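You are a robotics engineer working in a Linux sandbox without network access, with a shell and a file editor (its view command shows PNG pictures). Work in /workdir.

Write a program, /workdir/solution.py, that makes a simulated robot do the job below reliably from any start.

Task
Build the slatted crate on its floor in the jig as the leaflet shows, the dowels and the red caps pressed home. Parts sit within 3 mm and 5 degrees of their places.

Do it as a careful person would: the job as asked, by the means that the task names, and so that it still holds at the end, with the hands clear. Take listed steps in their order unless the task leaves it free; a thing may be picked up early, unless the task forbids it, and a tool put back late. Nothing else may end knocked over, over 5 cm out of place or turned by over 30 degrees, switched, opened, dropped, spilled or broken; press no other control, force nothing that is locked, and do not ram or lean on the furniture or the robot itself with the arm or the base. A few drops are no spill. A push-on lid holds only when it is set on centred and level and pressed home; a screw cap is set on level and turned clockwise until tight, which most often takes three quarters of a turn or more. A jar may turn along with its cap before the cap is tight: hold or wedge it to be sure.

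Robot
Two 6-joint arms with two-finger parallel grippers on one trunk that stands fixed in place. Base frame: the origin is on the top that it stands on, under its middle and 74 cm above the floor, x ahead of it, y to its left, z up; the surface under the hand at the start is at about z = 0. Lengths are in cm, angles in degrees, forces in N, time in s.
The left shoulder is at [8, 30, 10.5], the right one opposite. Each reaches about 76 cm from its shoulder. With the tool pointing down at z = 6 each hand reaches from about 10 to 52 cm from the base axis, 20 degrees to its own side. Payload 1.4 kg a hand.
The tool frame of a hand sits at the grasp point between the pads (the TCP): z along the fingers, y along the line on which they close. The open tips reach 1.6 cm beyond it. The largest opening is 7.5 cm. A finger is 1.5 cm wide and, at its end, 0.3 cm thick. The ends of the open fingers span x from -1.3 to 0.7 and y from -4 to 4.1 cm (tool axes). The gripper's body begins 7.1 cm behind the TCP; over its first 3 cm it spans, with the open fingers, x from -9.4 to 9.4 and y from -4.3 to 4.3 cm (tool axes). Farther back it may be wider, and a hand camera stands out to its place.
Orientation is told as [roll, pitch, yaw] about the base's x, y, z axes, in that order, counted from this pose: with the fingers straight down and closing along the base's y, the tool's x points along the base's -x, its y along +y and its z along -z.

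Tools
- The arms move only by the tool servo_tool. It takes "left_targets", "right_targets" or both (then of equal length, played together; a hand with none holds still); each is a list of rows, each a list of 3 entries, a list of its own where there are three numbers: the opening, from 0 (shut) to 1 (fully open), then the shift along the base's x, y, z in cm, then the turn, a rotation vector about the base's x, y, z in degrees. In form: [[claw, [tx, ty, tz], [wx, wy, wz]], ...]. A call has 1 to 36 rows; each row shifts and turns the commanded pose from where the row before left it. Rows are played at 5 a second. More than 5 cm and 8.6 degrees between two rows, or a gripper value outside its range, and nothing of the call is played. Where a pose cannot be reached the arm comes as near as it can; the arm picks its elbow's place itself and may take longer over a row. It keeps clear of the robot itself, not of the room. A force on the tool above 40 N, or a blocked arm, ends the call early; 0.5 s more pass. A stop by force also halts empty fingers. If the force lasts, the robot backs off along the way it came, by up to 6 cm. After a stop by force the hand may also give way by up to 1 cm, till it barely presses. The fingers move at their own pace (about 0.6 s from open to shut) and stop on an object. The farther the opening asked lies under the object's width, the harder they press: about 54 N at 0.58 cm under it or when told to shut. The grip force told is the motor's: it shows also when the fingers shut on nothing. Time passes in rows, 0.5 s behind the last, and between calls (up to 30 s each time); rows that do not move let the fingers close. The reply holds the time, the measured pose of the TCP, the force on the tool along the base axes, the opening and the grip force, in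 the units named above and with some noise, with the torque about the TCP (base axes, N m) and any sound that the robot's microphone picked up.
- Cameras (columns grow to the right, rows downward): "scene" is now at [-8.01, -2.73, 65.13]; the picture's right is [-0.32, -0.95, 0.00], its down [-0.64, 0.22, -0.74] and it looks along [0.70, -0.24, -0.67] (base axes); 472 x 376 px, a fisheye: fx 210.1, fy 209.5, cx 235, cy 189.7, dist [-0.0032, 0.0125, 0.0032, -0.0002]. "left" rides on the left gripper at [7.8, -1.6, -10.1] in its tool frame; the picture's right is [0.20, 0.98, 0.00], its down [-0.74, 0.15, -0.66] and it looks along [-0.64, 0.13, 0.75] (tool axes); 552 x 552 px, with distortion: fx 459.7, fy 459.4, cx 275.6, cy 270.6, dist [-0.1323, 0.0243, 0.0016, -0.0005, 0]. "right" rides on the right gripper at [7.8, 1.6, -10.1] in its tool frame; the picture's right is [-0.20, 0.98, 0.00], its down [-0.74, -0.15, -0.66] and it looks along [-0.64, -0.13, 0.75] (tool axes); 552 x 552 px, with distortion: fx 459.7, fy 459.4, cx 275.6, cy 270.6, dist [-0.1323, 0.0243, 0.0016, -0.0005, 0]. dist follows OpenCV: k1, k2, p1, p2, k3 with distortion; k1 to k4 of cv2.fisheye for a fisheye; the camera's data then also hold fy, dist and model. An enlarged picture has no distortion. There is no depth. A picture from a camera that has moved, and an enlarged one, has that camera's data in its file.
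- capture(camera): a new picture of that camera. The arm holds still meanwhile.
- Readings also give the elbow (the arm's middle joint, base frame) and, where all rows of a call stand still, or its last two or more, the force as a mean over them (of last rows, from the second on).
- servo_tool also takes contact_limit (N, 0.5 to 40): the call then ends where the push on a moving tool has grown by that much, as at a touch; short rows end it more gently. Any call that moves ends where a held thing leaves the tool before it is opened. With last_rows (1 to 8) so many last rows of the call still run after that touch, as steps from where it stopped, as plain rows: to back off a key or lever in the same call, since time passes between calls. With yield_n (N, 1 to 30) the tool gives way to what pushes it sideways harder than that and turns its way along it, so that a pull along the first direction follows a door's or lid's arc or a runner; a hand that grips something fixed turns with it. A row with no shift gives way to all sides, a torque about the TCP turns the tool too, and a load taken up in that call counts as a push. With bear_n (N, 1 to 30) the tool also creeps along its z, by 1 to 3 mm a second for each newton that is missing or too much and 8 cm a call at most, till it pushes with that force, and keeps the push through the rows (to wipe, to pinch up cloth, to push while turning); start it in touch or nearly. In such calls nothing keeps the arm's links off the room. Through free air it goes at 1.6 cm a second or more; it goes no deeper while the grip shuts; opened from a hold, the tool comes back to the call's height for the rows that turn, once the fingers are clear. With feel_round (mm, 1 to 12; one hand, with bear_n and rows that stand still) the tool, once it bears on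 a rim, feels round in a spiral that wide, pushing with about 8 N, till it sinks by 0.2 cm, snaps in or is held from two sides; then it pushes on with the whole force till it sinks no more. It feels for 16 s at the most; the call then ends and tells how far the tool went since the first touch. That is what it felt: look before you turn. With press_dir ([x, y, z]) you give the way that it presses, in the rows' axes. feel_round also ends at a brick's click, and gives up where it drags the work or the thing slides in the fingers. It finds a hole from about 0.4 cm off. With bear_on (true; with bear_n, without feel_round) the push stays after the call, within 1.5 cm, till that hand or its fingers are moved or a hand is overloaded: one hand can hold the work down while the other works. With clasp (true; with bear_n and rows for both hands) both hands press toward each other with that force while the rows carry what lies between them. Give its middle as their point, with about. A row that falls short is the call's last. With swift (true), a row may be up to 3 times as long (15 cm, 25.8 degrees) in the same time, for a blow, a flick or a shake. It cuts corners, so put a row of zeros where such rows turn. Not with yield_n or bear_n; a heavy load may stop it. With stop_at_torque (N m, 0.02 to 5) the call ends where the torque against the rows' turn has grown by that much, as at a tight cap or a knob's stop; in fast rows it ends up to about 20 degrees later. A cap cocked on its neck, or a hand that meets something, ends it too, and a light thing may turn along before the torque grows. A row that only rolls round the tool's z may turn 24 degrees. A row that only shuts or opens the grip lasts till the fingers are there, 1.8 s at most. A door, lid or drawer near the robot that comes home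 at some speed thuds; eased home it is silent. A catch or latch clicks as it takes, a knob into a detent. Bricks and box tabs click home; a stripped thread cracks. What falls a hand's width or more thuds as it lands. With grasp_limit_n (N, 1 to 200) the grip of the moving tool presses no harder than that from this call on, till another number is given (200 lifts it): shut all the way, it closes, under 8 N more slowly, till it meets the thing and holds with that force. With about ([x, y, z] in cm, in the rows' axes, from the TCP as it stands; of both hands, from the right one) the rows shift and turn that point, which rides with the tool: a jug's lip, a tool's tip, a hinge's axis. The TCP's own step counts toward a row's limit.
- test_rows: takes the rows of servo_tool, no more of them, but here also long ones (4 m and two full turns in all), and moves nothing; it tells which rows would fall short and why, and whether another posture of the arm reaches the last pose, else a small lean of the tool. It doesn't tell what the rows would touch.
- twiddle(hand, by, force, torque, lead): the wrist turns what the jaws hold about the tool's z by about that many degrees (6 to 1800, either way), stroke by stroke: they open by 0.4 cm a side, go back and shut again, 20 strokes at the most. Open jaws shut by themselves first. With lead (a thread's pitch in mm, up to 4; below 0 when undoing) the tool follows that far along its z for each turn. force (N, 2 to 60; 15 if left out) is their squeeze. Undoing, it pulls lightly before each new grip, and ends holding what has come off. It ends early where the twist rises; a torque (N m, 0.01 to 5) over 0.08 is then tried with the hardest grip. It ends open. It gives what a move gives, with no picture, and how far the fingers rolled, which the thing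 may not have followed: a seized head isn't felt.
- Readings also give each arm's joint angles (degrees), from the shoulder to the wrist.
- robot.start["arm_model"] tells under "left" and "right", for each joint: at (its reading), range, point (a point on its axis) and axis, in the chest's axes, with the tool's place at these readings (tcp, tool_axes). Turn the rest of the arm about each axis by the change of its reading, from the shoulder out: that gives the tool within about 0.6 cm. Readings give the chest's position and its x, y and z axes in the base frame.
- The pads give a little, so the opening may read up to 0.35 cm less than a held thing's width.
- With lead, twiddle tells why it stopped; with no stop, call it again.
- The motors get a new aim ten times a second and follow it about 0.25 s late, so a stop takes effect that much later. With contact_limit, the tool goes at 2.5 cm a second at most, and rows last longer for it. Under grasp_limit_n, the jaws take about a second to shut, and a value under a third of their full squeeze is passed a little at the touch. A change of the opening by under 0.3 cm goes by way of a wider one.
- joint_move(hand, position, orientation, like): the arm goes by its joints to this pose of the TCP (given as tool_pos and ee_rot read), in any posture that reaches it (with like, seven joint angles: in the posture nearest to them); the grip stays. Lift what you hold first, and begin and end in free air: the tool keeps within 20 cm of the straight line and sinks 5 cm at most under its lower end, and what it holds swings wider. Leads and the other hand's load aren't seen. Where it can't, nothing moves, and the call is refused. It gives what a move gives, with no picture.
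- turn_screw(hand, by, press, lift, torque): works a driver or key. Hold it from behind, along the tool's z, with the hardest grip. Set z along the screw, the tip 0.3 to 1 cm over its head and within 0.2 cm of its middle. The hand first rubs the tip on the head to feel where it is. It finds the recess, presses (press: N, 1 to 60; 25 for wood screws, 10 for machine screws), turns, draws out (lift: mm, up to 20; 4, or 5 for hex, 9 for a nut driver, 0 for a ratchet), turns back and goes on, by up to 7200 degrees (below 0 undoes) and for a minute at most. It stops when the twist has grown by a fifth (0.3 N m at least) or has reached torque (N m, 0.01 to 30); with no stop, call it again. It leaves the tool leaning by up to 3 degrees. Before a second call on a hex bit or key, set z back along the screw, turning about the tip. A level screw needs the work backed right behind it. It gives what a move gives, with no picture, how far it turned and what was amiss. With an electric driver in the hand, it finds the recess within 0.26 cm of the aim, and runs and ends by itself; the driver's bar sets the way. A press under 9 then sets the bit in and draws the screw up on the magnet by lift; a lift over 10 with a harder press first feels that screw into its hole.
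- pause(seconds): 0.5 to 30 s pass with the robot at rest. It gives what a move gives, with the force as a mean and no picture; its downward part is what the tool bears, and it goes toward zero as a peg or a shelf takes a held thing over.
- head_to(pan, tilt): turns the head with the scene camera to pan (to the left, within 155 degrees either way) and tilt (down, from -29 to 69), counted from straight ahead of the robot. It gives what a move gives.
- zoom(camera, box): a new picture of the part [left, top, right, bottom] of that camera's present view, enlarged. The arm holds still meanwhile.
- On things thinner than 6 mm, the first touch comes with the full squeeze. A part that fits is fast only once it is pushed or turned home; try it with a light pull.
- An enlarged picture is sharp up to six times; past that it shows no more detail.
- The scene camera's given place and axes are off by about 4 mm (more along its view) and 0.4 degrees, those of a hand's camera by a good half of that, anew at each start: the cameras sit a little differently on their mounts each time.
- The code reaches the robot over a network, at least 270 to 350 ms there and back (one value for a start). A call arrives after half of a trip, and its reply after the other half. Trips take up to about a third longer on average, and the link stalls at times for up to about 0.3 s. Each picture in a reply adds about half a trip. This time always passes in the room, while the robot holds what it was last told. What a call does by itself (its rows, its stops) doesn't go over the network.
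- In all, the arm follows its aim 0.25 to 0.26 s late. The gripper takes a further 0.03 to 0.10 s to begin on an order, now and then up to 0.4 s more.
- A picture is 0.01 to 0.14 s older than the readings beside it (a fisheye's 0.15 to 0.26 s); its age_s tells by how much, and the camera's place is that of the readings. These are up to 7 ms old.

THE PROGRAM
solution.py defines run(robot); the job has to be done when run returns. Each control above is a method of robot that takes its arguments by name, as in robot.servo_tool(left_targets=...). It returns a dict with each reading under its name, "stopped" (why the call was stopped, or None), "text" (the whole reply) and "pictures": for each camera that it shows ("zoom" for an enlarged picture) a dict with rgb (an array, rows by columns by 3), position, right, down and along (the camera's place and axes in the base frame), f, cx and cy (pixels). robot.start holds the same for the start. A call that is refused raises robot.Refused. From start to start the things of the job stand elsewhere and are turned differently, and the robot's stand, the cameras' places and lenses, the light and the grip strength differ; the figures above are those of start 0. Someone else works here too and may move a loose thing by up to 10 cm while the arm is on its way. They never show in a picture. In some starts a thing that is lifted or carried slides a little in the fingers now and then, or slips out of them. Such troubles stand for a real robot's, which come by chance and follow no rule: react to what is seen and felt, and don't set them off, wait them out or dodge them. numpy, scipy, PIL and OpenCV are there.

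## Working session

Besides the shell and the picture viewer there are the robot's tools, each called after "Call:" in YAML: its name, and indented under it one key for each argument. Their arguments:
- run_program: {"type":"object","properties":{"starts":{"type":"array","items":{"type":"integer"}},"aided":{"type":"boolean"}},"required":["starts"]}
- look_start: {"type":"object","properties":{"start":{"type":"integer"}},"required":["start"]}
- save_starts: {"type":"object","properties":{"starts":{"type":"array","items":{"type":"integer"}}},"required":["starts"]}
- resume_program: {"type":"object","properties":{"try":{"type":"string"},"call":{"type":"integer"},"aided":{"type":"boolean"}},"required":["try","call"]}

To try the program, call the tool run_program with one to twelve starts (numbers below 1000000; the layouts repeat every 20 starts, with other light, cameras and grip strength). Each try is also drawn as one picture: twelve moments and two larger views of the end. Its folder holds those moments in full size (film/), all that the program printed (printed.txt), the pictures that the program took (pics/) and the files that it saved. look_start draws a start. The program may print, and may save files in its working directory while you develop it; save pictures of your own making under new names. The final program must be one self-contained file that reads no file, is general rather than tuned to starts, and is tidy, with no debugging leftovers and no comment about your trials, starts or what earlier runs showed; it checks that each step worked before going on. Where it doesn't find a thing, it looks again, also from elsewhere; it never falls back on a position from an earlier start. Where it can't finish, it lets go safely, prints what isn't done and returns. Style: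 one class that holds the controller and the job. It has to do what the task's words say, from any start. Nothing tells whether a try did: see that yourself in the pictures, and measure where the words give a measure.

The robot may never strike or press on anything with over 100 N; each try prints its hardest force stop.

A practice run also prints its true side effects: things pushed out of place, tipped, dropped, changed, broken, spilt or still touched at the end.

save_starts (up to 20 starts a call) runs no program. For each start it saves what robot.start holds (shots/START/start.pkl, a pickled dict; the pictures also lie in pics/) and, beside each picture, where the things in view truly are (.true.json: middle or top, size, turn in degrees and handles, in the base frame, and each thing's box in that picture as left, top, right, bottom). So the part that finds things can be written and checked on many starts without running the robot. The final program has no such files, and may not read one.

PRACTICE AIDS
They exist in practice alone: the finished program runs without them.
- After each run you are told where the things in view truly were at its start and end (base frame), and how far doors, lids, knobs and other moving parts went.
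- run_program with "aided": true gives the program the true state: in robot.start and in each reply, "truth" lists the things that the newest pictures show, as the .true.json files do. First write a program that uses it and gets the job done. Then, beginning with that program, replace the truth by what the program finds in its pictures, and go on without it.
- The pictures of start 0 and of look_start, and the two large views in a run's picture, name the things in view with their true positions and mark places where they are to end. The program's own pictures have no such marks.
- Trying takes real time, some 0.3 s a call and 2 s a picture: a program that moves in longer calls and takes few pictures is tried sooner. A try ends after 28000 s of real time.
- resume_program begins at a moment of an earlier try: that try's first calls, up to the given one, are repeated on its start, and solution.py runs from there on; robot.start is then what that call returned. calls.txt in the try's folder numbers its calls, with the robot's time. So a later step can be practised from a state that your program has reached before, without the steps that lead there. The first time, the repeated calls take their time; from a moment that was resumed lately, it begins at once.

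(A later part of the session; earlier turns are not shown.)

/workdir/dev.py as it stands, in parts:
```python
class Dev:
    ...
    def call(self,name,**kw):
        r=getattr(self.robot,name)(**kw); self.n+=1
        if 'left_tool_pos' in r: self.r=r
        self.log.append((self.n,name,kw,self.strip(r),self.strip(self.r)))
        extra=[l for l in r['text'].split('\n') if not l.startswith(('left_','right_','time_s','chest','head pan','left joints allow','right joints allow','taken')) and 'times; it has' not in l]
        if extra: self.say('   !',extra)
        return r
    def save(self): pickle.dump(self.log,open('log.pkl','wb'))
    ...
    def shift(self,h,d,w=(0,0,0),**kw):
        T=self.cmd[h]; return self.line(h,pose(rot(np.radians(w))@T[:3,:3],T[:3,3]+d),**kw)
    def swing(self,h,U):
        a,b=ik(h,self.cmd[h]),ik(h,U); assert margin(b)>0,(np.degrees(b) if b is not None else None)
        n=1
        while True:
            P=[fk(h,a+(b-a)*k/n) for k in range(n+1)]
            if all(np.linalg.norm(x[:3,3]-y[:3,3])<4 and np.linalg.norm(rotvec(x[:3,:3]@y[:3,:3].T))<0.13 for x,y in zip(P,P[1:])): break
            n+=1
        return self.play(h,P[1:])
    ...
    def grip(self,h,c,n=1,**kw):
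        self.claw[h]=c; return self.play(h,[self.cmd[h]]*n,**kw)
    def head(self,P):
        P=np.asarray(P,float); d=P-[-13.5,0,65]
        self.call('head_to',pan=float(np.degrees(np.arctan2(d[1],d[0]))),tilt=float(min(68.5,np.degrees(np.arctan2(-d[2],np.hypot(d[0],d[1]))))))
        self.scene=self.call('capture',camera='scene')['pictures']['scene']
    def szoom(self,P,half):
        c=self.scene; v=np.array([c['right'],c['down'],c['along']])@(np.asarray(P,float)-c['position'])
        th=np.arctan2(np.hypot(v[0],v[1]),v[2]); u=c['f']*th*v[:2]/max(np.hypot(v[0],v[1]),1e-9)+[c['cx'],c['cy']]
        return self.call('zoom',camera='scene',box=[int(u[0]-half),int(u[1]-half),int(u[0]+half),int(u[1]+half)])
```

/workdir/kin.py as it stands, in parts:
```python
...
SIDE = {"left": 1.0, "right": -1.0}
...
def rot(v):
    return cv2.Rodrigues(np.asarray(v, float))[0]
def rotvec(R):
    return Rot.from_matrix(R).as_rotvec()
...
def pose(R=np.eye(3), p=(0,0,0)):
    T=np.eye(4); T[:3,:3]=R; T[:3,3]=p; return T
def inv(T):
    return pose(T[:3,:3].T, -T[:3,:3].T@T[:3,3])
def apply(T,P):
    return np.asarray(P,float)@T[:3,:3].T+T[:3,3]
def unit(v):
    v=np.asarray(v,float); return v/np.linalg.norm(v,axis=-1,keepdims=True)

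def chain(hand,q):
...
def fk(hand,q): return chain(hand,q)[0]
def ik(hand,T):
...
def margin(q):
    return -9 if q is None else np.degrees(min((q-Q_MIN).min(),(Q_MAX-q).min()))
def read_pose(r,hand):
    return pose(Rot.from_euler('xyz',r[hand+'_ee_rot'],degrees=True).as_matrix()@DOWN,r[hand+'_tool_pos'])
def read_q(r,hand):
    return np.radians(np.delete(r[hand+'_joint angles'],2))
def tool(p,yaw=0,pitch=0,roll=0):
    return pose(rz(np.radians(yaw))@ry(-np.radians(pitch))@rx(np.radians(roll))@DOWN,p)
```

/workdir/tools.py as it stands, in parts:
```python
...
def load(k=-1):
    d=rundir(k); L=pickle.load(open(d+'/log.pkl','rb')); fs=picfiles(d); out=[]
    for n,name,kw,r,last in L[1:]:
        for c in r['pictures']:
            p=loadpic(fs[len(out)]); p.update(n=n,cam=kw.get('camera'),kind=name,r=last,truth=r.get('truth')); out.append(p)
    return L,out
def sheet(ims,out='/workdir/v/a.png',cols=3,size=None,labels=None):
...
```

View /workdir/v/a.png

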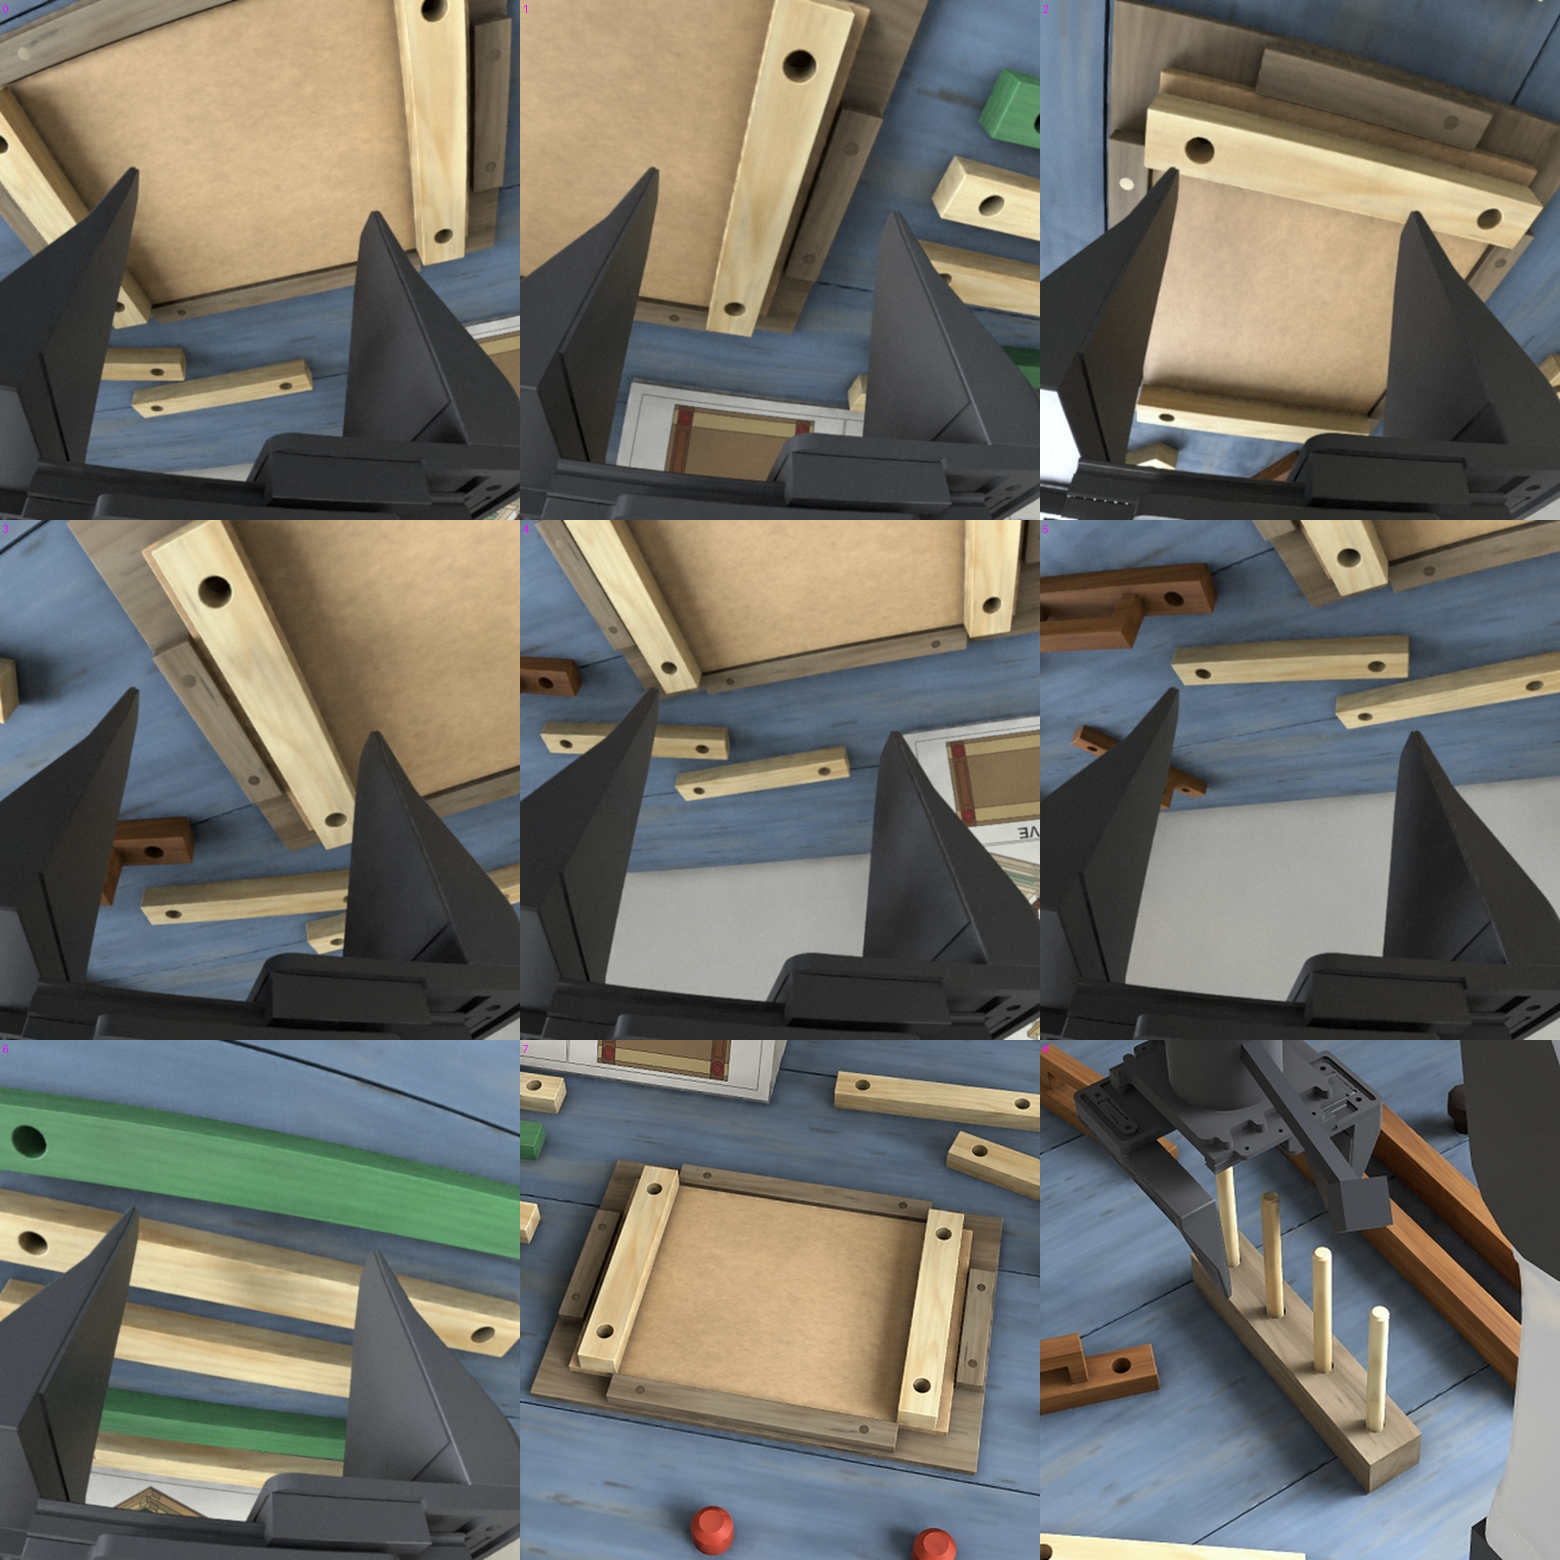

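```bash
cd /workdir; cat > cam.py <<'EOF'

class View:
    def __init__(self,pic,T=None):
        self.rgb=np.asarray(pic['rgb']); self.f=np.array([pic['f'],pic.get('fy',pic['f'])],float); self.c=np.array([pic['cx'],pic['cy']],float)
        self.model=pic.get('model'); self.dist=np.asarray(pic.get('dist',np.zeros(5)),float)
        self.told=pose(Rot.from_matrix(np.array([pic['right'],pic['down'],pic['along']]).T).as_matrix(),pic['position'])
        self.T=self.told if T is None else T
    def pixel(self,V):
        V=np.asarray(V,float); z=np.maximum(V[...,2:],1e-3); u=V[...,:2]/z; k=self.dist
        if self.model=='fisheye':
            r=np.maximum(np.linalg.norm(V[...,:2],axis=-1,keepdims=True),1e-9); t=np.arctan2(r,V[...,2:])
            u=V[...,:2]/r*t*(1+k[0]*t**2+k[1]*t**4+k[2]*t**6+k[3]*t**8)
        elif self.model:
            x,y=u[...,0],u[...,1]; s=x*x+y*y; g=1+k[0]*s+k[1]*s*s+k[4]*s**3
            u=np.stack([x*g+2*k[2]*x*y+k[3]*(s+2*x*x),y*g+k[2]*(s+2*y*y)+2*k[3]*x*y],-1)
        return u*self.f+self.c
    def project(self,P): return self.pixel(apply(inv(self.T),P))
    def bearing(self,uv):
        uv=np.asarray(uv,float); u=(uv-self.c)/self.f; K=np.eye(3)
        if self.model=='fisheye': u=cv2.fisheye.undistortPoints(u.reshape(-1,1,2),K,self.dist).reshape(uv.shape)
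        elif self.model: u=cv2.undistortPoints(u.reshape(-1,1,2),K,self.dist).reshape(uv.shape)
        return unit(np.concatenate([u,np.ones_like(u[...,:1])],-1))
    def ray(self,uv): return self.bearing(uv)@self.T[:3,:3].T
    def on_level(self,uv,z):
        d=self.ray(uv); o=self.T[:3,3]; return o+d*((z-o[2])/d[...,2:])
    def sample(self,P,img=None):
        uv=self.project(P).astype(np.float32)
        return cv2.remap(self.rgb if img is None else img,uv[...,0],uv[...,1],cv2.INTER_LINEAR)
    def top_view(self,x0,x1,y0,y1,z,res):
        X,Y=np.meshgrid(np.arange(x1,x0,-res),np.arange(y1,y0,-res),indexing='ij')
        return self.sample(np.stack([X,Y,np.full_like(X,z)],-1))
EOF
cat > lib.py <<'EOF'
from tools import *
exec(open('/workdir/kin.py').read()); exec(open('/workdir/cam.py').read())
from scipy.optimize import least_squares
from scipy import ndimage as ndi
EOF
cat > a1.py <<'EOF'
from lib import *
L,P=load(5)
for n,name,kw,r,last in L:
    for t in r.get('truth') or []:
        if 'floor' in t['name'] or 'jig' in t['name'] or 'rack' in t['name']: print(n,t)
E=[]
for n,name,kw,r,last in L:
    if 'left_tool_pos' in r: 
        T=fk('left',read_q(r,'left'));U=read_pose(r,'left');E.append(np.r_[T[:3,3]-U[:3,3],np.degrees(rotvec(T[:3,:3]@U[:3,:3].T))])
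print(np.mean(E,0),np.abs(E).max(0))
def rim(v,uv,r):
    g=v.rgb.astype(np.float32).mean(2); c=np.array(uv,float)
    a=np.linspace(0,2*np.pi,60,endpoint=False); d=np.c_[np.cos(a),np.sin(a)]; s=np.arange(0.3*r,1.5*r,0.1)
    for it in range(2):
        X=(c+d[:,None]*s[None,:,None]).astype(np.float32); pr=ndi.map_coordinates(g,[X[...,1],X[...,0]],order=3)
        gr=ndi.gaussian_filter1d(pr,5,axis=1,order=1); pts=c+d*s[gr.argmax(1)][:,None]; c=pts.mean(0)
    return pts
def circ(v,uv,r,z):
    W=v.on_level(rim(v,uv,r),z)[:,:2]
    f=least_squares(lambda p:np.linalg.norm(W-p[:2],axis=1)-p[2],np.r_[W.mean(0),.5],loss='cauchy',f_scale=0.02); return f.x
np.set_printoptions(precision=3)
v=View(P[12]); s=472/520
H=[circ(v,np.array([u-520,w-1040])*s,7,2.8) for u,w in [(654,1189),(604,1331),(943,1233),(921,1385)]]
print(np.array(H)); print([np.linalg.norm(H[i][:2]-H[j][:2]) for i,j in [(0,1),(2,3),(0,2),(1,3)]])
H=[circ(v,np.array([u-520,w-1040])*s,7,1.6) for u,w in [(862,1085),(1022,1104)]];print(H,np.linalg.norm(H[0][:2]-H[1][:2]))
s=552/520
v=View(P[1]);H=[circ(v,np.array([u-520,w])*s,r,2.8) for u,w,r in [(799,65,16),(734,309,10)]];print(H,np.linalg.norm(H[0][:2]-H[1][:2]))
v=View(P[10]);H=[circ(v,np.array([u,w-1040])*s,r,1.6) for u,w,r in [(33,1243,14),(483,1335,11),(29,1141,17)]];print(H,np.linalg.norm(H[0][:2]-H[1][:2]))
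EOF
python3 a1.py
```

```text
[ 0.    0.    0.01  0.   -0.    0.01] [0.05 0.06 0.07 0.12 0.15 0.1 ]
[[41.959 20.547  0.528]
 [29.841 20.429  0.531]
 [42.043  0.486  0.533]
 [29.946  0.403  0.532]]
[np.float64(12.11825735997027), np.float64(12.097669013075345), np.float64(20.06046362678596), np.float64(20.026562751418354)]
[array([56.308,  8.188,  0.565]), array([56.744, -3.86 ,  0.571])] 12.056335809579
[array([29.184, 20.143,  0.53 ]), array([41.016, 19.59 ,  0.501])] 11.845358587047645
[array([32.697, 29.826,  0.552]), array([33.719, 49.721,  0.548]), array([28.535, 30.103,  0.572])] 19.921072304663273
```

```bash
cd /workdir
cat > e.py <<'EOF'
def run(robot):
    d=Dev(robot)
    try: job(d)
    finally: d.save()
def job(d):
    rng=np.random.default_rng(0)
    park={h:tool([6+22*np.cos(1.1),SIDE[h]*(30+22*np.sin(1.1)),29],SIDE[h]*63,32) for h in SIDE}
    for h in SIDE:
        d.shift(h,[0,0,11],[0,-30,0]); d.swing(h,park[h])
    for p in [(35,10),(40,40),(45,-12),(15,-8),(15,20)]:
        d.head([*p,2]); d.szoom([*p,2],50)
    for h in SIDE:
        s=SIDE[h]
        d.swing(h,tool([30,s*8,24],-s*42,25))
        n=0
        while n<45:
            p=np.array([rng.uniform(14,42),rng.uniform(-8,40) if h=='left' else rng.uniform(-14,14),rng.uniform(8,17)])
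            az=np.degrees(np.arctan2(p[1]-30*s,p[0]-6))
            yaw=az+rng.uniform(-105,105)
            T=tool(p,yaw,rng.uniform(-20,25),rng.uniform(-15,15))
            if margin(ik(h,T))<2: continue
            c=apply(T,[7.8,0,-10.1]); a=T[:3,:3]@[-0.45,0,0.89]; g=c-a*c[2]/a[2]
            if np.linalg.norm(g[:2]-[35,10])>11 and np.linalg.norm(g[:2]-[38,32])>9: continue
            d.swing(h,T); d.call('pause',seconds=0.5); d.call('capture',camera=h); n+=1
        d.swing(h,tool([30,s*8,24],-s*42,25)); d.swing(h,park[h])
    d.swing('left',tool([14,14,22],-60,25))
    d.swing('left',tool([22,6,20],-40,42))
    d.swing('right',tool([44,-18,25],17,30))
    for yaw,c in [(50,1),(-40,1),(-40,0.32),(50,0.32)]:
        d.swing('right',tool([40,-14,12],yaw,0)); d.grip('right',c,2); d.call('capture',camera='left')
EOF
cat kin.py dev.py e.py > solution.py
```

```text
(no output)
```

Call:
run_program:
  starts: [1,21,41]
  aided: true

```text
start 1: the program ran to its end; ended at 488 s after 310 calls; force stops 0; side effects: none; picture: runs/006_start1/film.png
truly, at the start (base frame, cm): long drilled slat middle [13.0, 50.6, 0.8], turned -134.0 degrees; long drilled slat middle [38.3, 40.0, 0.8], turned -91.0 degrees; short drilled slat middle [9.2, -6.5, 0.8], turned 85.0 degrees; short drilled slat middle [55.6, 1.6, 0.8], turned 92.0 degrees; green slat middle [28.4, 40.1, 0.8], turned -86.0 degrees; green slat middle [45.2, 42.0, 0.8], turned -88.0 degrees; short drilled slat middle [48.8, -7.5, 0.8], turned 74.0 degrees; short drilled slat middle [24.3, -16.8, 0.8], turned -130.0 degrees; long drilled slat middle [50.4, 41.9, 0.8], turned -90.0 degrees; long drilled slat middle [33.3, 40.0, 0.8], turned -90.0 degrees; crate handle middle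 [38.8, -16.1, 2.3], turned 70.0 degrees; crate handle middle [58.6, -31.1, 2.3], turned 14.0 degrees; corner dowel middle [23.8, -31.0, 6.8], turned -90.0 degrees; corner dowel middle [28.8, -30.9, 6.8], turned -91.0 degrees; corner dowel middle [33.8, -31.0, 6.8], turned -85.0 degrees; corner dowel middle [38.8, -31.0, 6.8], turned -90.0 degrees
truly, at the end (base frame, cm): long drilled slat middle [13.0, 50.6, 0.8], turned -134.0 degrees; long drilled slat middle [38.3, 40.0, 0.8], turned -91.0 degrees; short drilled slat middle [9.2, -6.5, 0.8], turned 85.0 degrees; short drilled slat middle [55.6, 1.6, 0.8], turned 92.0 degrees; green slat middle [28.4, 40.1, 0.8], turned -86.0 degrees; short drilled slat middle [48.8, -7.5, 0.8], turned 74.0 degrees; short drilled slat middle [24.3, -16.8, 0.8], turned -130.0 degrees; long drilled slat middle [50.4, 41.9, 0.8], turned -90.0 degrees; long drilled slat middle [33.3, 40.0, 0.8], turned -90.0 degrees; crate handle middle [38.8, -16.1, 2.3], turned 70.0 degrees; crate handle middle [58.6, -31.1, 2.3], turned 14.0 degrees; corner dowel middle [23.8, -31.0, 6.8], turned -90.0 degrees; corner dowel middle [28.8, -30.9, 6.8], turned -91.0 degrees; corner dowel middle [33.8, -31.0, 6.8], turned -85.0 degrees; corner dowel middle [38.8, -31.0, 6.8], turned -90.0 degrees; dowel cap middle [19.6, -2.1, 1.1], turned 97.0 degrees

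start 21: the program ran to its end; ended at 465 s after 310 calls; force stops 0; side effects: none; picture: runs/006_start21/film.png
truly, at the start (base frame, cm): long drilled slat middle [13.0, 50.6, 0.8], turned -134.0 degrees; long drilled slat middle [38.3, 40.0, 0.8], turned -91.0 degrees; short drilled slat middle [9.2, -6.5, 0.8], turned 85.0 degrees; short drilled slat middle [55.6, 1.6, 0.8], turned 92.0 degrees; green slat middle [28.4, 40.1, 0.8], turned -86.0 degrees; green slat middle [45.2, 42.0, 0.8], turned -88.0 degrees; short drilled slat middle [48.8, -7.5, 0.8], turned 74.0 degrees; short drilled slat middle [24.3, -16.8, 0.8], turned -130.0 degrees; long drilled slat middle [50.4, 41.9, 0.8], turned -90.0 degrees; long drilled slat middle [33.3, 40.0, 0.8], turned -90.0 degrees; crate handle middle [38.8, -16.1, 2.3], turned 70.0 degrees; crate handle middle [58.6, -31.1, 2.3], turned 14.0 degrees; corner dowel middle [23.8, -31.0, 6.8], turned -90.0 degrees; corner dowel middle [28.8, -31.0, 6.8], turned -94.0 degrees; corner dowel middle [33.8, -31.0, 6.8], turned -90.0 degrees; corner dowel middle [38.8, -31.0, 6.8], turned -90.0 degrees
truly, at the end (base frame, cm): long drilled slat middle [13.0, 50.6, 0.8], turned -134.0 degrees; long drilled slat middle [38.3, 40.0, 0.8], turned -91.0 degrees; short drilled slat middle [9.2, -6.5, 0.8], turned 85.0 degrees; short drilled slat middle [55.6, 1.6, 0.8], turned 92.0 degrees; green slat middle [28.4, 40.1, 0.8], turned -86.0 degrees; short drilled slat middle [48.8, -7.5, 0.8], turned 74.0 degrees; short drilled slat middle [24.3, -16.8, 0.8], turned -130.0 degrees; long drilled slat middle [50.4, 41.9, 0.8], turned -90.0 degrees; long drilled slat middle [33.3, 40.0, 0.8], turned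 -90.0 degrees; crate handle middle [38.8, -16.1, 2.3], turned 70.0 degrees; crate handle middle [58.6, -31.1, 2.3], turned 14.0 degrees; corner dowel middle [23.8, -31.0, 6.8], turned -90.0 degrees; corner dowel middle [28.8, -31.0, 6.8], turned -94.0 degrees; corner dowel middle [33.8, -31.0, 6.8], turned -90.0 degrees; corner dowel middle [38.8, -31.0, 6.8], turned -90.0 degrees; dowel cap middle [19.6, -2.1, 1.1], turned 97.0 degrees

start 41: the program ran to its end; ended at 484 s after 310 calls; force stops 0; side effects: none; picture: runs/006_start41/film.png
truly, at the start (base frame, cm): long drilled slat middle [13.0, 50.6, 0.8], turned -134.0 degrees; long drilled slat middle [38.3, 40.0, 0.8], turned -91.0 degrees; short drilled slat middle [9.2, -6.5, 0.8], turned 85.0 degrees; short drilled slat middle [55.6, 1.6, 0.8], turned 92.0 degrees; green slat middle [28.4, 40.1, 0.8], turned -86.0 degrees; green slat middle [45.2, 42.0, 0.8], turned -88.0 degrees; short drilled slat middle [48.8, -7.5, 0.8], turned 74.0 degrees; short drilled slat middle [24.3, -16.8, 0.8], turned -130.0 degrees; long drilled slat middle [50.4, 41.9, 0.8], turned -90.0 degrees; long drilled slat middle [33.3, 40.0, 0.8], turned -90.0 degrees; crate handle middle [38.8, -16.1, 2.3], turned 70.0 degrees; crate handle middle [58.6, -31.1, 2.3], turned 14.0 degrees; corner dowel middle [23.8, -31.0, 6.8], turned -90.0 degrees; corner dowel middle [28.9, -31.3, 6.8], turned -90.0 degrees; corner dowel middle [33.8, -31.0, 6.8], turned -90.0 degrees; corner dowel middle [38.8, -31.0, 6.8], turned -90.0 degrees
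truly, at the end (base frame, cm): long drilled slat middle [13.0, 50.6, 0.8], turned -134.0 degrees; long drilled slat middle [38.3, 40.0, 0.8], turned -91.0 degrees; short drilled slat middle [9.2, -6.5, 0.8], turned 85.0 degrees; short drilled slat middle [55.6, 1.6, 0.8], turned 92.0 degrees; green slat middle [28.4, 40.1, 0.8], turned -86.0 degrees; green slat middle [45.2, 42.0, 0.8], turned -88.0 degrees; short drilled slat middle [48.8, -7.5, 0.8], turned 74.0 degrees; short drilled slat middle [24.3, -16.8, 0.8], turned -130.0 degrees; long drilled slat middle [50.4, 41.9, 0.8], turned -90.0 degrees; long drilled slat middle [33.3, 40.0, 0.8], turned -90.0 degrees; crate handle middle [38.8, -16.1, 2.3], turned 70.0 degrees; crate handle middle [58.6, -31.1, 2.3], turned 14.0 degrees; corner dowel middle [23.8, -31.0, 6.8], turned -90.0 degrees; corner dowel middle [28.9, -31.3, 6.8], turned -90.0 degrees; corner dowel middle [33.8, -31.0, 6.8], turned -90.0 degrees; corner dowel middle [38.8, -31.0, 6.8], turned -90.0 degrees
```

```bash
cd /workdir; ls runs; cat runs/*_start21/log.txt; python3 -c "
from tools import *
L,P=load()
sheet([P[i]['rgb'][::-1,::-1] for i in [-4,-3,-2,-1]]+[P[10]['rgb'],P[0]['rgb']],size=500)
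"
```

```text
002_start0
003_start0
004_start0
005_start1
006_start1
006_start21
006_start41
```

View /workdir/v/a.png

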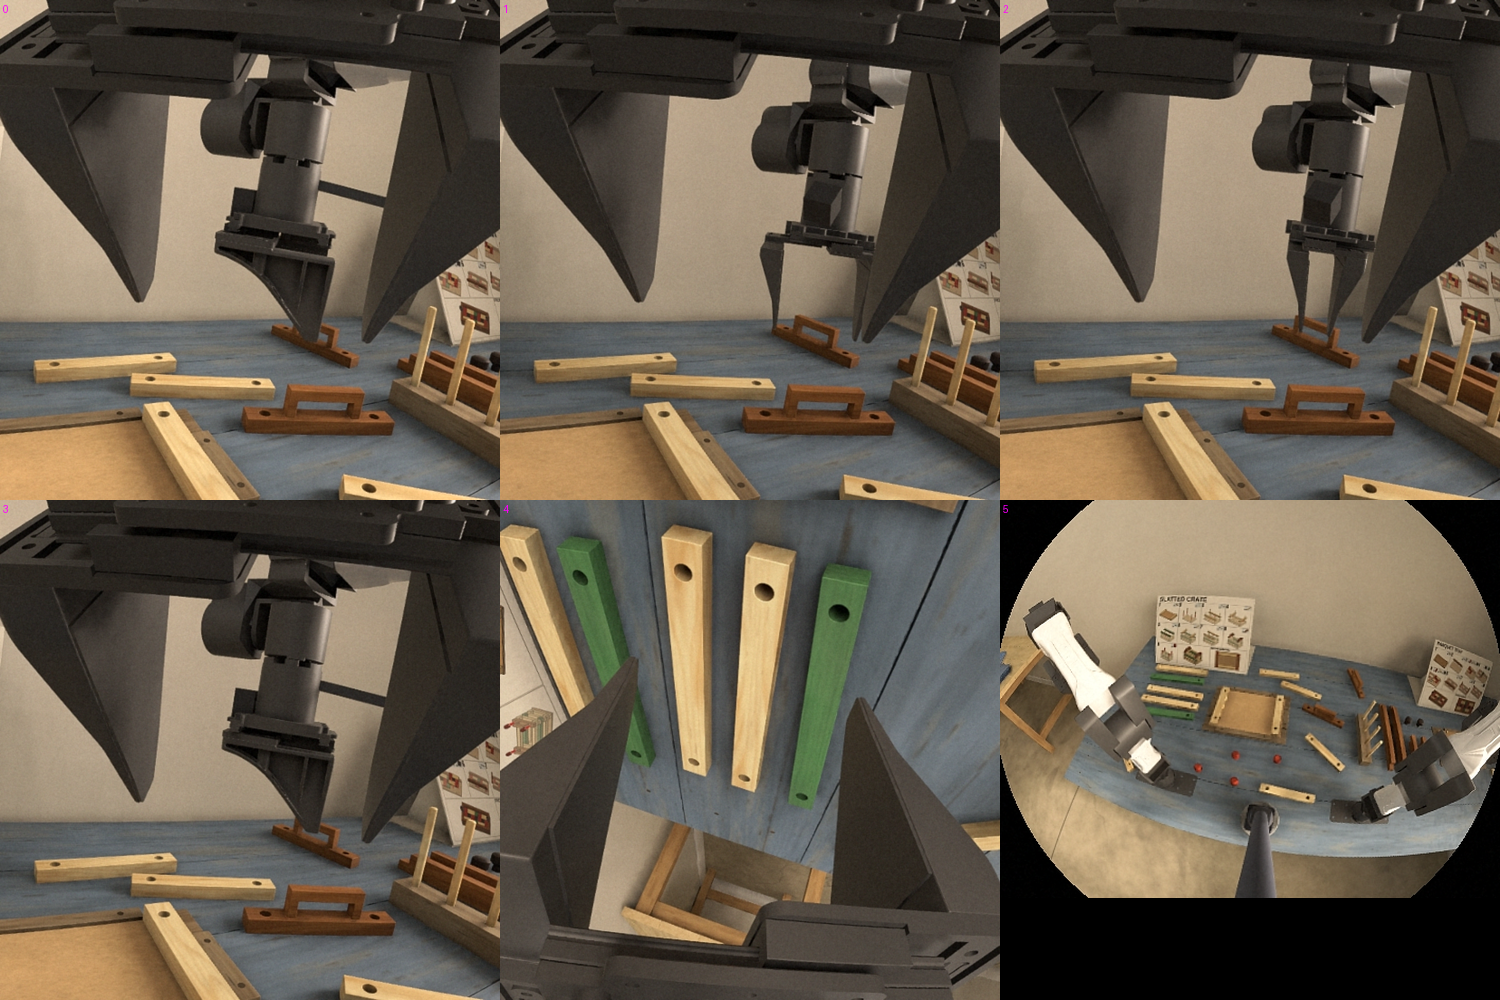

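```bash
cd /workdir; sed -i 's/^def rundir.*/def rundir(k=-1):\n    if isinstance(k,str): return glob.glob("\/workdir\/runs\/*"+k)[0]/' tools.py
cat > a2.py <<'EOF'
from lib import *
def ring_score(img,r,blur):
    g=cv2.GaussianBlur(np.log(img.astype(np.float32).mean(2)+8),(0,0),blur)
    gx,gy=cv2.Sobel(g,-1,1,0)/8,cv2.Sobel(g,-1,0,1)/8
    m=np.hypot(gx,gy)+0.012/blur
    n=int(r+3); Y,X=np.mgrid[-n:n+1,-n:n+1].astype(np.float32); d=np.hypot(X,Y)+1e-6
    w=np.exp(-0.5*((d-r)/0.7)**2); w/=w.sum()
    return cv2.filter2D(gx/m,-1,w*X/d)+cv2.filter2D(gy/m,-1,w*Y/d)
def refine(v,P,r):
    g=v.rgb.astype(np.float32).mean(2)
    a=np.linspace(0,2*np.pi,48,endpoint=False); d=np.c_[np.cos(a),np.sin(a),0*a]; P=np.array(P,float)
    for span in (0.2,0.12):
        s=r+np.arange(-span-0.08,span+0.08,0.01)
        pr=v.sample(P+d[:,None]*s[None,:,None],g)
        gr=ndi.gaussian_filter1d(pr,3,axis=1,order=1)[:,8:-8]; e=s[8:-8][gr.argmax(1)]
        A=np.c_[d[:,:2],np.ones(48),np.cos(2*a),np.sin(2*a)]; w=np.ones(48)
        for it in range(5):
            x=np.linalg.lstsq(A*w[:,None],e*w,rcond=None)[0]; res=e-A@x; w=1/np.sqrt(1+(res/0.015)**2)
        P[:2]+=x[:2]; r=x[2]
    return P,r,np.median(abs(res))
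def holes(v,z,res=0.06,R=32):
    o=v.T[:3,3]; x0,x1,y0,y1=o[0]-R,o[0]+R,o[1]-R,o[1]+R
    if o[2]>55:
        c=v.on_level(np.array([[0,0],[472,0],[0,472],[472,472.]]),z); x0,y0=c.min(0)[:2]; x1,y1=c.max(0)[:2]
    X,Y=np.meshgrid(np.arange(x0,x1,res),np.arange(y0,y1,res),indexing='ij'); G=np.stack([X,Y,np.full_like(X,z)],-1)
    V=apply(inv(v.T),G); img=v.sample(G); img[np.hypot(V[...,0],V[...,1])>1.05*V[...,2]]=0
    S=ring_score(img,0.56/res,1.0); pk=(S==cv2.dilate(S,np.ones((15,15))))&(S>0.62)
    out=[]
    for i,j in zip(*np.nonzero(pk)):
        P,r,e=refine(v,G[i,j],0.56)
        if e<0.012 and 0.45<r<0.72: out.append((v.project(P),P,r,e,S[i,j]))
    return out
if __name__=='__main__':
  D={}
  for s in ['006_start1','006_start21','006_start41']:
    L,P=load(s); D[s]=[]
    for p in P[:-4]:
        if p['kind']=='capture' and p['cam']=='scene': continue
        v=View(p); H=holes(v,1.9); q=dict(p); q['rgb']=np.zeros((1,1,3)); D[s].append((q,H))
    print([len(h) for _,h in D[s]])
  pickle.dump(D,open('cal.pkl','wb'))
  ims=[]
  for p,ax in [(P[-4],0),(P[-1],0),(P[-3],1),(P[-2],1)]:
    v=View(p); T=read_pose(p['r'],'right'); Z,X=np.mgrid[-22:4:0.05,-13:13:0.05]; G=np.zeros(X.shape+(3,)); G[...,ax]=X; G[...,2]=Z
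    im=np.clip(v.sample(apply(T,G))*1.6,0,255).astype(np.uint8); im[::20,::20]=[255,0,0]; im[40::100,::4]=[0,255,0]; im[::4,60::100]=[0,255,0]; ims.append(im)
  sheet(ims[1:],cols=3)
EOF
time python3 a2.py
```

```text
[9, 6, 11, 5, 3, 5, 0, 9, 2, 5, 3, 5, 3, 4, 5, 3, 4, 2, 5, 1, 8, 3, 3, 5, 6, 4, 6, 4, 3, 6, 6, 5, 3, 4, 2, 6, 6, 2, 6, 4, 4, 4, 5, 3, 6, 6, 2, 7, 4, 5, 3, 2, 3, 2, 1, 4, 3, 4, 1, 5, 1, 2, 3, 4, 2, 1, 2, 4, 4, 1, 3, 4, 1, 4, 3, 4, 4, 4, 4, 2, 5, 2, 3, 1, 3, 2, 5, 3, 2, 2, 2, 5, 5, 2, 5]
[6, 8, 9, 5, 3, 5, 1, 9, 2, 4, 2, 4, 2, 3, 5, 3, 5, 2, 5, 1, 9, 3, 3, 7, 6, 5, 6, 4, 4, 6, 7, 5, 3, 5, 2, 6, 6, 2, 7, 5, 4, 3, 5, 3, 6, 5, 2, 7, 3, 5, 2, 2, 2, 2, 1, 4, 2, 4, 1, 3, 0, 2, 2, 3, 1, 1, 2, 7, 3, 1, 2, 3, 1, 2, 2, 2, 2, 0, 2, 2, 5, 2, 2, 1, 1, 0, 2, 2, 2, 2, 1, 5, 1, 1, 6]
[10, 8, 10, 5, 3, 5, 0, 9, 3, 5, 3, 5, 3, 3, 5, 3, 6, 2, 5, 1, 8, 3, 4, 5, 6, 4, 6, 5, 3, 6, 6, 4, 3, 4, 2, 6, 7, 2, 6, 5, 4, 4, 5, 3, 6, 5, 2, 7, 4, 5, 3, 2, 3, 2, 1, 4, 5, 5, 1, 5, 1, 3, 4, 3, 2, 1, 2, 5, 4, 1, 3, 4, 1, 3, 3, 6, 4, 4, 4, 2, 5, 2, 3, 2, 4, 2, 5, 3, 2, 3, 3, 5, 3, 1, 6]
real	0m57.460s
user	0m54.452s
sys	0m3.639s
```

View /workdir/v/a.png

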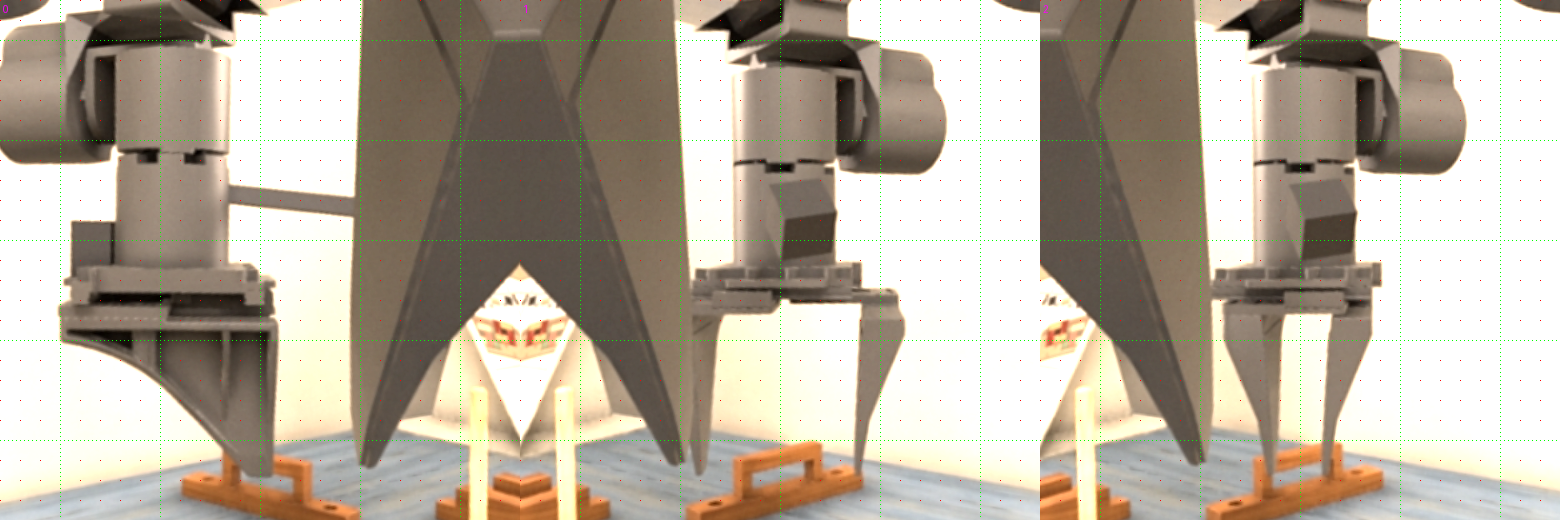

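```bash
cd /workdir
cat > a3.py <<'EOF'
from lib import *
D=pickle.load(open('cal.pkl','rb'))
T=json.load(open('shots/1/pics/000_scene.true.json'))['things']
parts=[(t['centre'][0],t['centre'][1],np.radians(t['yaw']),t['size'][0]/2-2) for t in T if 'slat' in t['name'] or 'handle' in t['name']]
parts=np.array(parts)
def world(dx,zf):
    p=parts[:,:3]+dx.reshape(-1,3); u=np.c_[np.cos(p[:,2]),np.sin(p[:,2])]*parts[:,3:]
    W=np.r_[p[:,:2]+u,p[:,:2]-u]; W=np.c_[W,np.full(len(W),1.6)]
    return np.r_[W,[[35.3+a,10+b,zf] for a in(-6,6) for b in(-10,10)]]
def twist(x): return pose(rot(x[3:6]),x[:3])
def torques(h,q):
    T,P,A=chain(h,q)
    M=[((P[1]+P[2])/2,1.2,1),((P[2]+P[3])/2,0.9,2),((P[3]+P[4])/2,0.45,3),(P[4],0.35,4),(apply(T,[-4,0,-9]),0.7,5)]
    return np.array([sum(np.cross(c-P[j],[0,0,-0.0981*m])@A[j] for c,m,k in M if k>=j) for j in range(6)])
if __name__=='__main__':
 OUT={}
 for s in D:
  W=world(np.zeros(len(parts)*3),2.8)
  for h in SIDE:
    obs=[]
    for p,H in D[s]:
        if p['cam']!=h or len(H)<1: continue
        v=View(p); Tr=read_pose(p['r'],h); obs.append((v,Tr,np.array([x[0] for x in H])))
    Ms=[inv(Tr)@v.T for v,Tr,_ in obs]; M=pose(Rot.from_matrix([m[:3,:3] for m in Ms]).mean().as_matrix(),np.mean([m[:3,3] for m in Ms],0))
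    qs=[ik(h,Tr) for v,Tr,_ in obs]; ts=[torques(h,q) for q in qs]
    def cams(x): return [fk(h,q+x[:6]+x[12:18]*t)@M@twist(x[6:12]) for q,t in zip(qs,ts)]
    B=[v.bearing(uv) for v,_,uv in obs]
    x=np.zeros(18); sig=np.r_[[.05]*6,[.2]*3,[.005]*3,[.01]*3,[.05]*3]
    for sc in [0.08,0.04,0.02,0.01,0.005]:
        C=cams(x); I=[(b@unit(apply(inv(c),W)).T).argmax(1) for b,c in zip(B,C)]
        def f(x): return np.r_[np.concatenate([(unit(apply(inv(c),W[i]))-b)[:,:2].ravel() for b,c,i in zip(B,cams(x),I)]),x/sig*sc*0.3]
        r=least_squares(f,x,loss='cauchy',f_scale=sc); x=r.x
    e=np.degrees(np.linalg.norm(r.fun[:-18].reshape(-1,2),axis=1))
    print(s,h,'M',M[:3,3],np.degrees(rotvec(M[:3,:3])));print('  off',np.degrees(x[:6]),'cam',x[6:9],np.degrees(x[9:12]),'sag',np.degrees(x[12:]),'err deg',np.percentile(e,[25,50,75,90,97]))
    OUT[s,h]=(obs,qs,ts,M,x,I,B,e)
 pickle.dump(OUT,open('cal2.pkl','wb'))
EOF
time python3 a3.py
```

```text
006_start1 left M [  7.83  -1.6  -10.03] [-34.34 -27.92  74.69]
  off [-0.22 -1.36  0.4  -0.81 -0.06  2.37] cam [0.11 0.04 0.11] [-0.12 -0.02 -0.11] sag [-0.    0.11  0.06  0.77  1.3   2.97] err deg [0.11 0.17 0.25 0.34 0.45]
006_start1 right M [ 7.8   1.63 -9.99] [-29.53 -36.21  96.84]
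  off [ 0.31  1.09 -1.67  0.48  0.9  -2.9 ] cam [-0.16  0.01 -0.24] [-0.47 -0.25 -0.16] sag [ 0.   -0.04  0.1   0.45  0.83  1.82] err deg [0.14 0.22 0.31 0.41 0.54]
006_start21 left M [  7.8   -1.63 -10.03] [-34.41 -28.    74.66]
  off [-0.26 -1.19  0.23 -0.61 -0.11  2.29] cam [ 0.09  0.1  -0.22] [-0.37  0.03 -0.06] sag [0.   0.1  0.05 0.8  1.41 3.88] err deg [0.11 0.17 0.24 0.34 0.44]
006_start21 right M [  7.86   1.6  -10.02] [-29.51 -36.29  96.74]
  off [ 0.38  0.72  0.37 -0.05  0.91 -2.44] cam [ 0.29 -0.27 -0.16] [-0.48 -0.08 -0.28] sag [ 0.   -0.03 -0.2   0.89  0.95  0.84] err deg [0.11 0.17 0.29 0.4  0.53]
006_start41 left M [  7.82  -1.6  -10.03] [-34.35 -27.95  74.64]
  off [-0.19 -1.23  0.64 -0.76 -0.11  2.15] cam [ 0.02 -0.18  0.11] [-0.13 -0.08 -0.11] sag [0.   0.1  0.   0.8  1.44 4.35] err deg [0.09 0.15 0.24 0.32 0.42]
006_start41 right M [ 7.79  1.62 -9.98] [-29.5  -36.23  96.77]
  off [ 0.34  1.1  -0.28  0.37  1.   -2.44] cam [ 0.15 -0.23 -0.62] [-0.31 -0.26 -0.41] sag [ 0.   -0.04 -0.17  0.89  0.94  1.47] err deg [0.14 0.21 0.33 0.4  0.51]
real	0m8.018s
user	0m8.123s
sys	0m0.068s
```

```bash
cd /workdir; cat > a4.py <<'EOF'
from a3 import *
OUT=pickle.load(open('cal2.pkl','rb'))
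import sys
for s in ['006_start1','006_start41']:
  dat={}
  for h in SIDE:
    obs,qs,ts,M,x,I,B,e=OUT[s,h]; k=0; I2=[];B2=[]
    for i,b in zip(I,B):
        ok=e[k:k+len(i)]<1.0; k+=len(i); I2.append(i[ok]);B2.append(b[ok])
    dq=np.diff(np.array([qs[0]]+qs),axis=0); dr=np.tanh(dq/0.02)
    dat[h]=(np.array(qs),np.array(ts),dr,M,I2,B2,x)
  for name,use in [('off',[0,0,0]),('sag',[1,0,0]),('sag+dir',[1,1,0]),('sag+sign',[1,0,1]),('all',[1,1,1])]:
    n=len(parts)*3
    sig=np.r_[[.05]*6,[.2]*3,[.005]*3,np.r_[[.01]*3,[.05]*3]*use[0]+1e-7,[.02*use[1]+1e-7]*6,[.02*use[2]+1e-7]*6]
    def f(X):
        W=world(X[60:60+n],2.8+X[-1]); R=[]
        for j,h in enumerate(SIDE):
            x=X[30*j:30*j+30]*sig; qs,ts,dr,M,I,B,_=dat[h]; Mx=M@twist(x[6:12])
            Q=qs+x[:6]+x[12:18]*ts+x[18:24]*dr+x[24:30]*np.tanh(ts/0.05)
            R+=[(unit(apply(inv(fk(h,q)@Mx),W[i]))-b)[:,:2].ravel() for q,i,b in zip(Q,I,B)]
        return np.r_[np.concatenate(R)/0.001,X[:60],X[60:60+n]/np.tile([.03,.03,.005],n//3),X[-1]/0.2]
    r=least_squares(f,np.zeros(61+n),loss='soft_l1',f_scale=3,max_nfev=15,x_scale='jac'); X=r.x
    e=np.degrees(np.linalg.norm(r.fun[:-len(X)].reshape(-1,2),axis=1))*0.001
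    print(s,name,'err',np.percentile(e,[25,50,75,90,97]).round(3).tolist(),'zf',round(2.8+X[-1],3))
    if name in('all','sag+dir'):
      for j,h in enumerate(SIDE):
        x=X[30*j:30*j+30]*sig; print('  off',np.degrees(x[:6]),'cam',x[6:9],np.degrees(x[9:12]),'\n     sag',np.degrees(x[12:18]),'dir',np.degrees(x[18:24]),'sign',np.degrees(x[24:]))
  pickle.dump((world(X[60:60+n],2.8+X[-1]),X,sig,dat),open(f'cal3_{s}.pkl','wb'))
EOF
time python3 a4.py
```

```text
006_start1 off err [0.119, 0.194, 0.274, 0.383, 0.472] zf 2.865
006_start1 sag err [0.098, 0.16, 0.248, 0.358, 0.468] zf 2.832
006_start1 sag+dir err [0.081, 0.124, 0.177, 0.248, 0.356] zf 2.818
  off [-0.23 -1.13  1.25 -1.03 -0.08  2.37] cam [ 0.11  0.15 -0.01] [-0.07  0.   -0.1 ] 
     sag [ 0.    0.09 -0.06  0.68  0.49  1.48] dir [-0.11  0.01 -0.03 -0.03 -0.1  -0.07] sign [ 0.  0. -0.  0.  0. -0.]
  off [ 0.35  1.31 -1.7   0.4   0.96 -2.88] cam [-0.22  0.23 -0.47] [-0.43 -0.14 -0.04] 
     sag [ 0.   -0.02  0.1   0.16 -0.32 -1.99] dir [-0.13 -0.08  0.01 -0.01 -0.17 -0.04] sign [-0. -0.  0. -0. -0. -0.]
006_start1 sag+sign err [0.092, 0.152, 0.237, 0.349, 0.473] zf 2.839
006_start1 all err [0.078, 0.118, 0.171, 0.249, 0.348] zf 2.821
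  off [-0.25 -0.97  0.73 -1.07 -0.08  2.35] cam [ 0.1   0.16 -0.03] [-0.09  0.   -0.09] 
     sag [ 0.    0.09  0.03  0.24 -0.38  0.11] dir [-0.11  0.02 -0.02 -0.03 -0.09 -0.07] sign [-0.   -0.16  0.12  0.08  0.09  0.36]
  off [ 0.35  1.15 -1.59  0.33  0.97 -2.87] cam [-0.22  0.23 -0.46] [-0.41 -0.15 -0.05] 
     sag [-0.   -0.02  0.13  0.06  0.16 -0.11] dir [-0.13 -0.08  0.01 -0.01 -0.17 -0.06] sign [-0.    0.18 -0.25  0.13 -0.06 -0.33]
006_start41 off err [0.115, 0.192, 0.269, 0.372, 0.476] zf 2.868
006_start41 sag err [0.09, 0.166, 0.238, 0.338, 0.42] zf 2.842
006_start41 sag+dir err [0.079, 0.124, 0.191, 0.264, 0.323] zf 2.828
  off [-0.17 -1.09  1.23 -0.81 -0.09  2.15] cam [ 0.03 -0.09  0.05] [-0.03 -0.07 -0.11] 
     sag [-0.    0.09 -0.11  0.79  1.11  2.32] dir [-0.11  0.01 -0.01 -0.04 -0.07 -0.05] sign [-0.  0.  0.  0.  0.  0.]
  off [ 0.35  1.12  0.01  0.21  1.02 -2.46] cam [ 0.1  -0.01 -0.8 ] [-0.24 -0.19 -0.28] 
     sag [-0.   -0.01 -0.2   0.67 -0.12 -4.22] dir [-0.11 -0.1  -0.    0.   -0.13 -0.06] sign [-0. -0. -0. -0. -0. -0.]
006_start41 sag+sign err [0.088, 0.156, 0.236, 0.332, 0.428] zf 2.843
006_start41 all err [0.074, 0.116, 0.185, 0.253, 0.333] zf 2.83
  off [-0.18 -0.94  0.74 -0.84 -0.1   2.14] cam [ 0.03 -0.09  0.03] [-0.05 -0.07 -0.1 ] 
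     sag [ 0.    0.1  -0.03  0.38  0.25  0.15] dir [-0.1   0.03  0.   -0.03 -0.06 -0.05] sign [-0.   -0.15  0.12  0.08  0.09  0.5 ]
  off [ 0.35  0.97 -0.18  0.2   1.01 -2.46] cam [ 0.11 -0.02 -0.78] [-0.22 -0.21 -0.3 ] 
     sag [ 0.   -0.01 -0.16  0.6   0.6  -0.24] dir [-0.11 -0.09 -0.    0.   -0.15 -0.08] sign [ 0.    0.15 -0.03  0.07 -0.09 -0.76]
real	1m13.737s
user	1m27.974s
sys	0m0.048s
```

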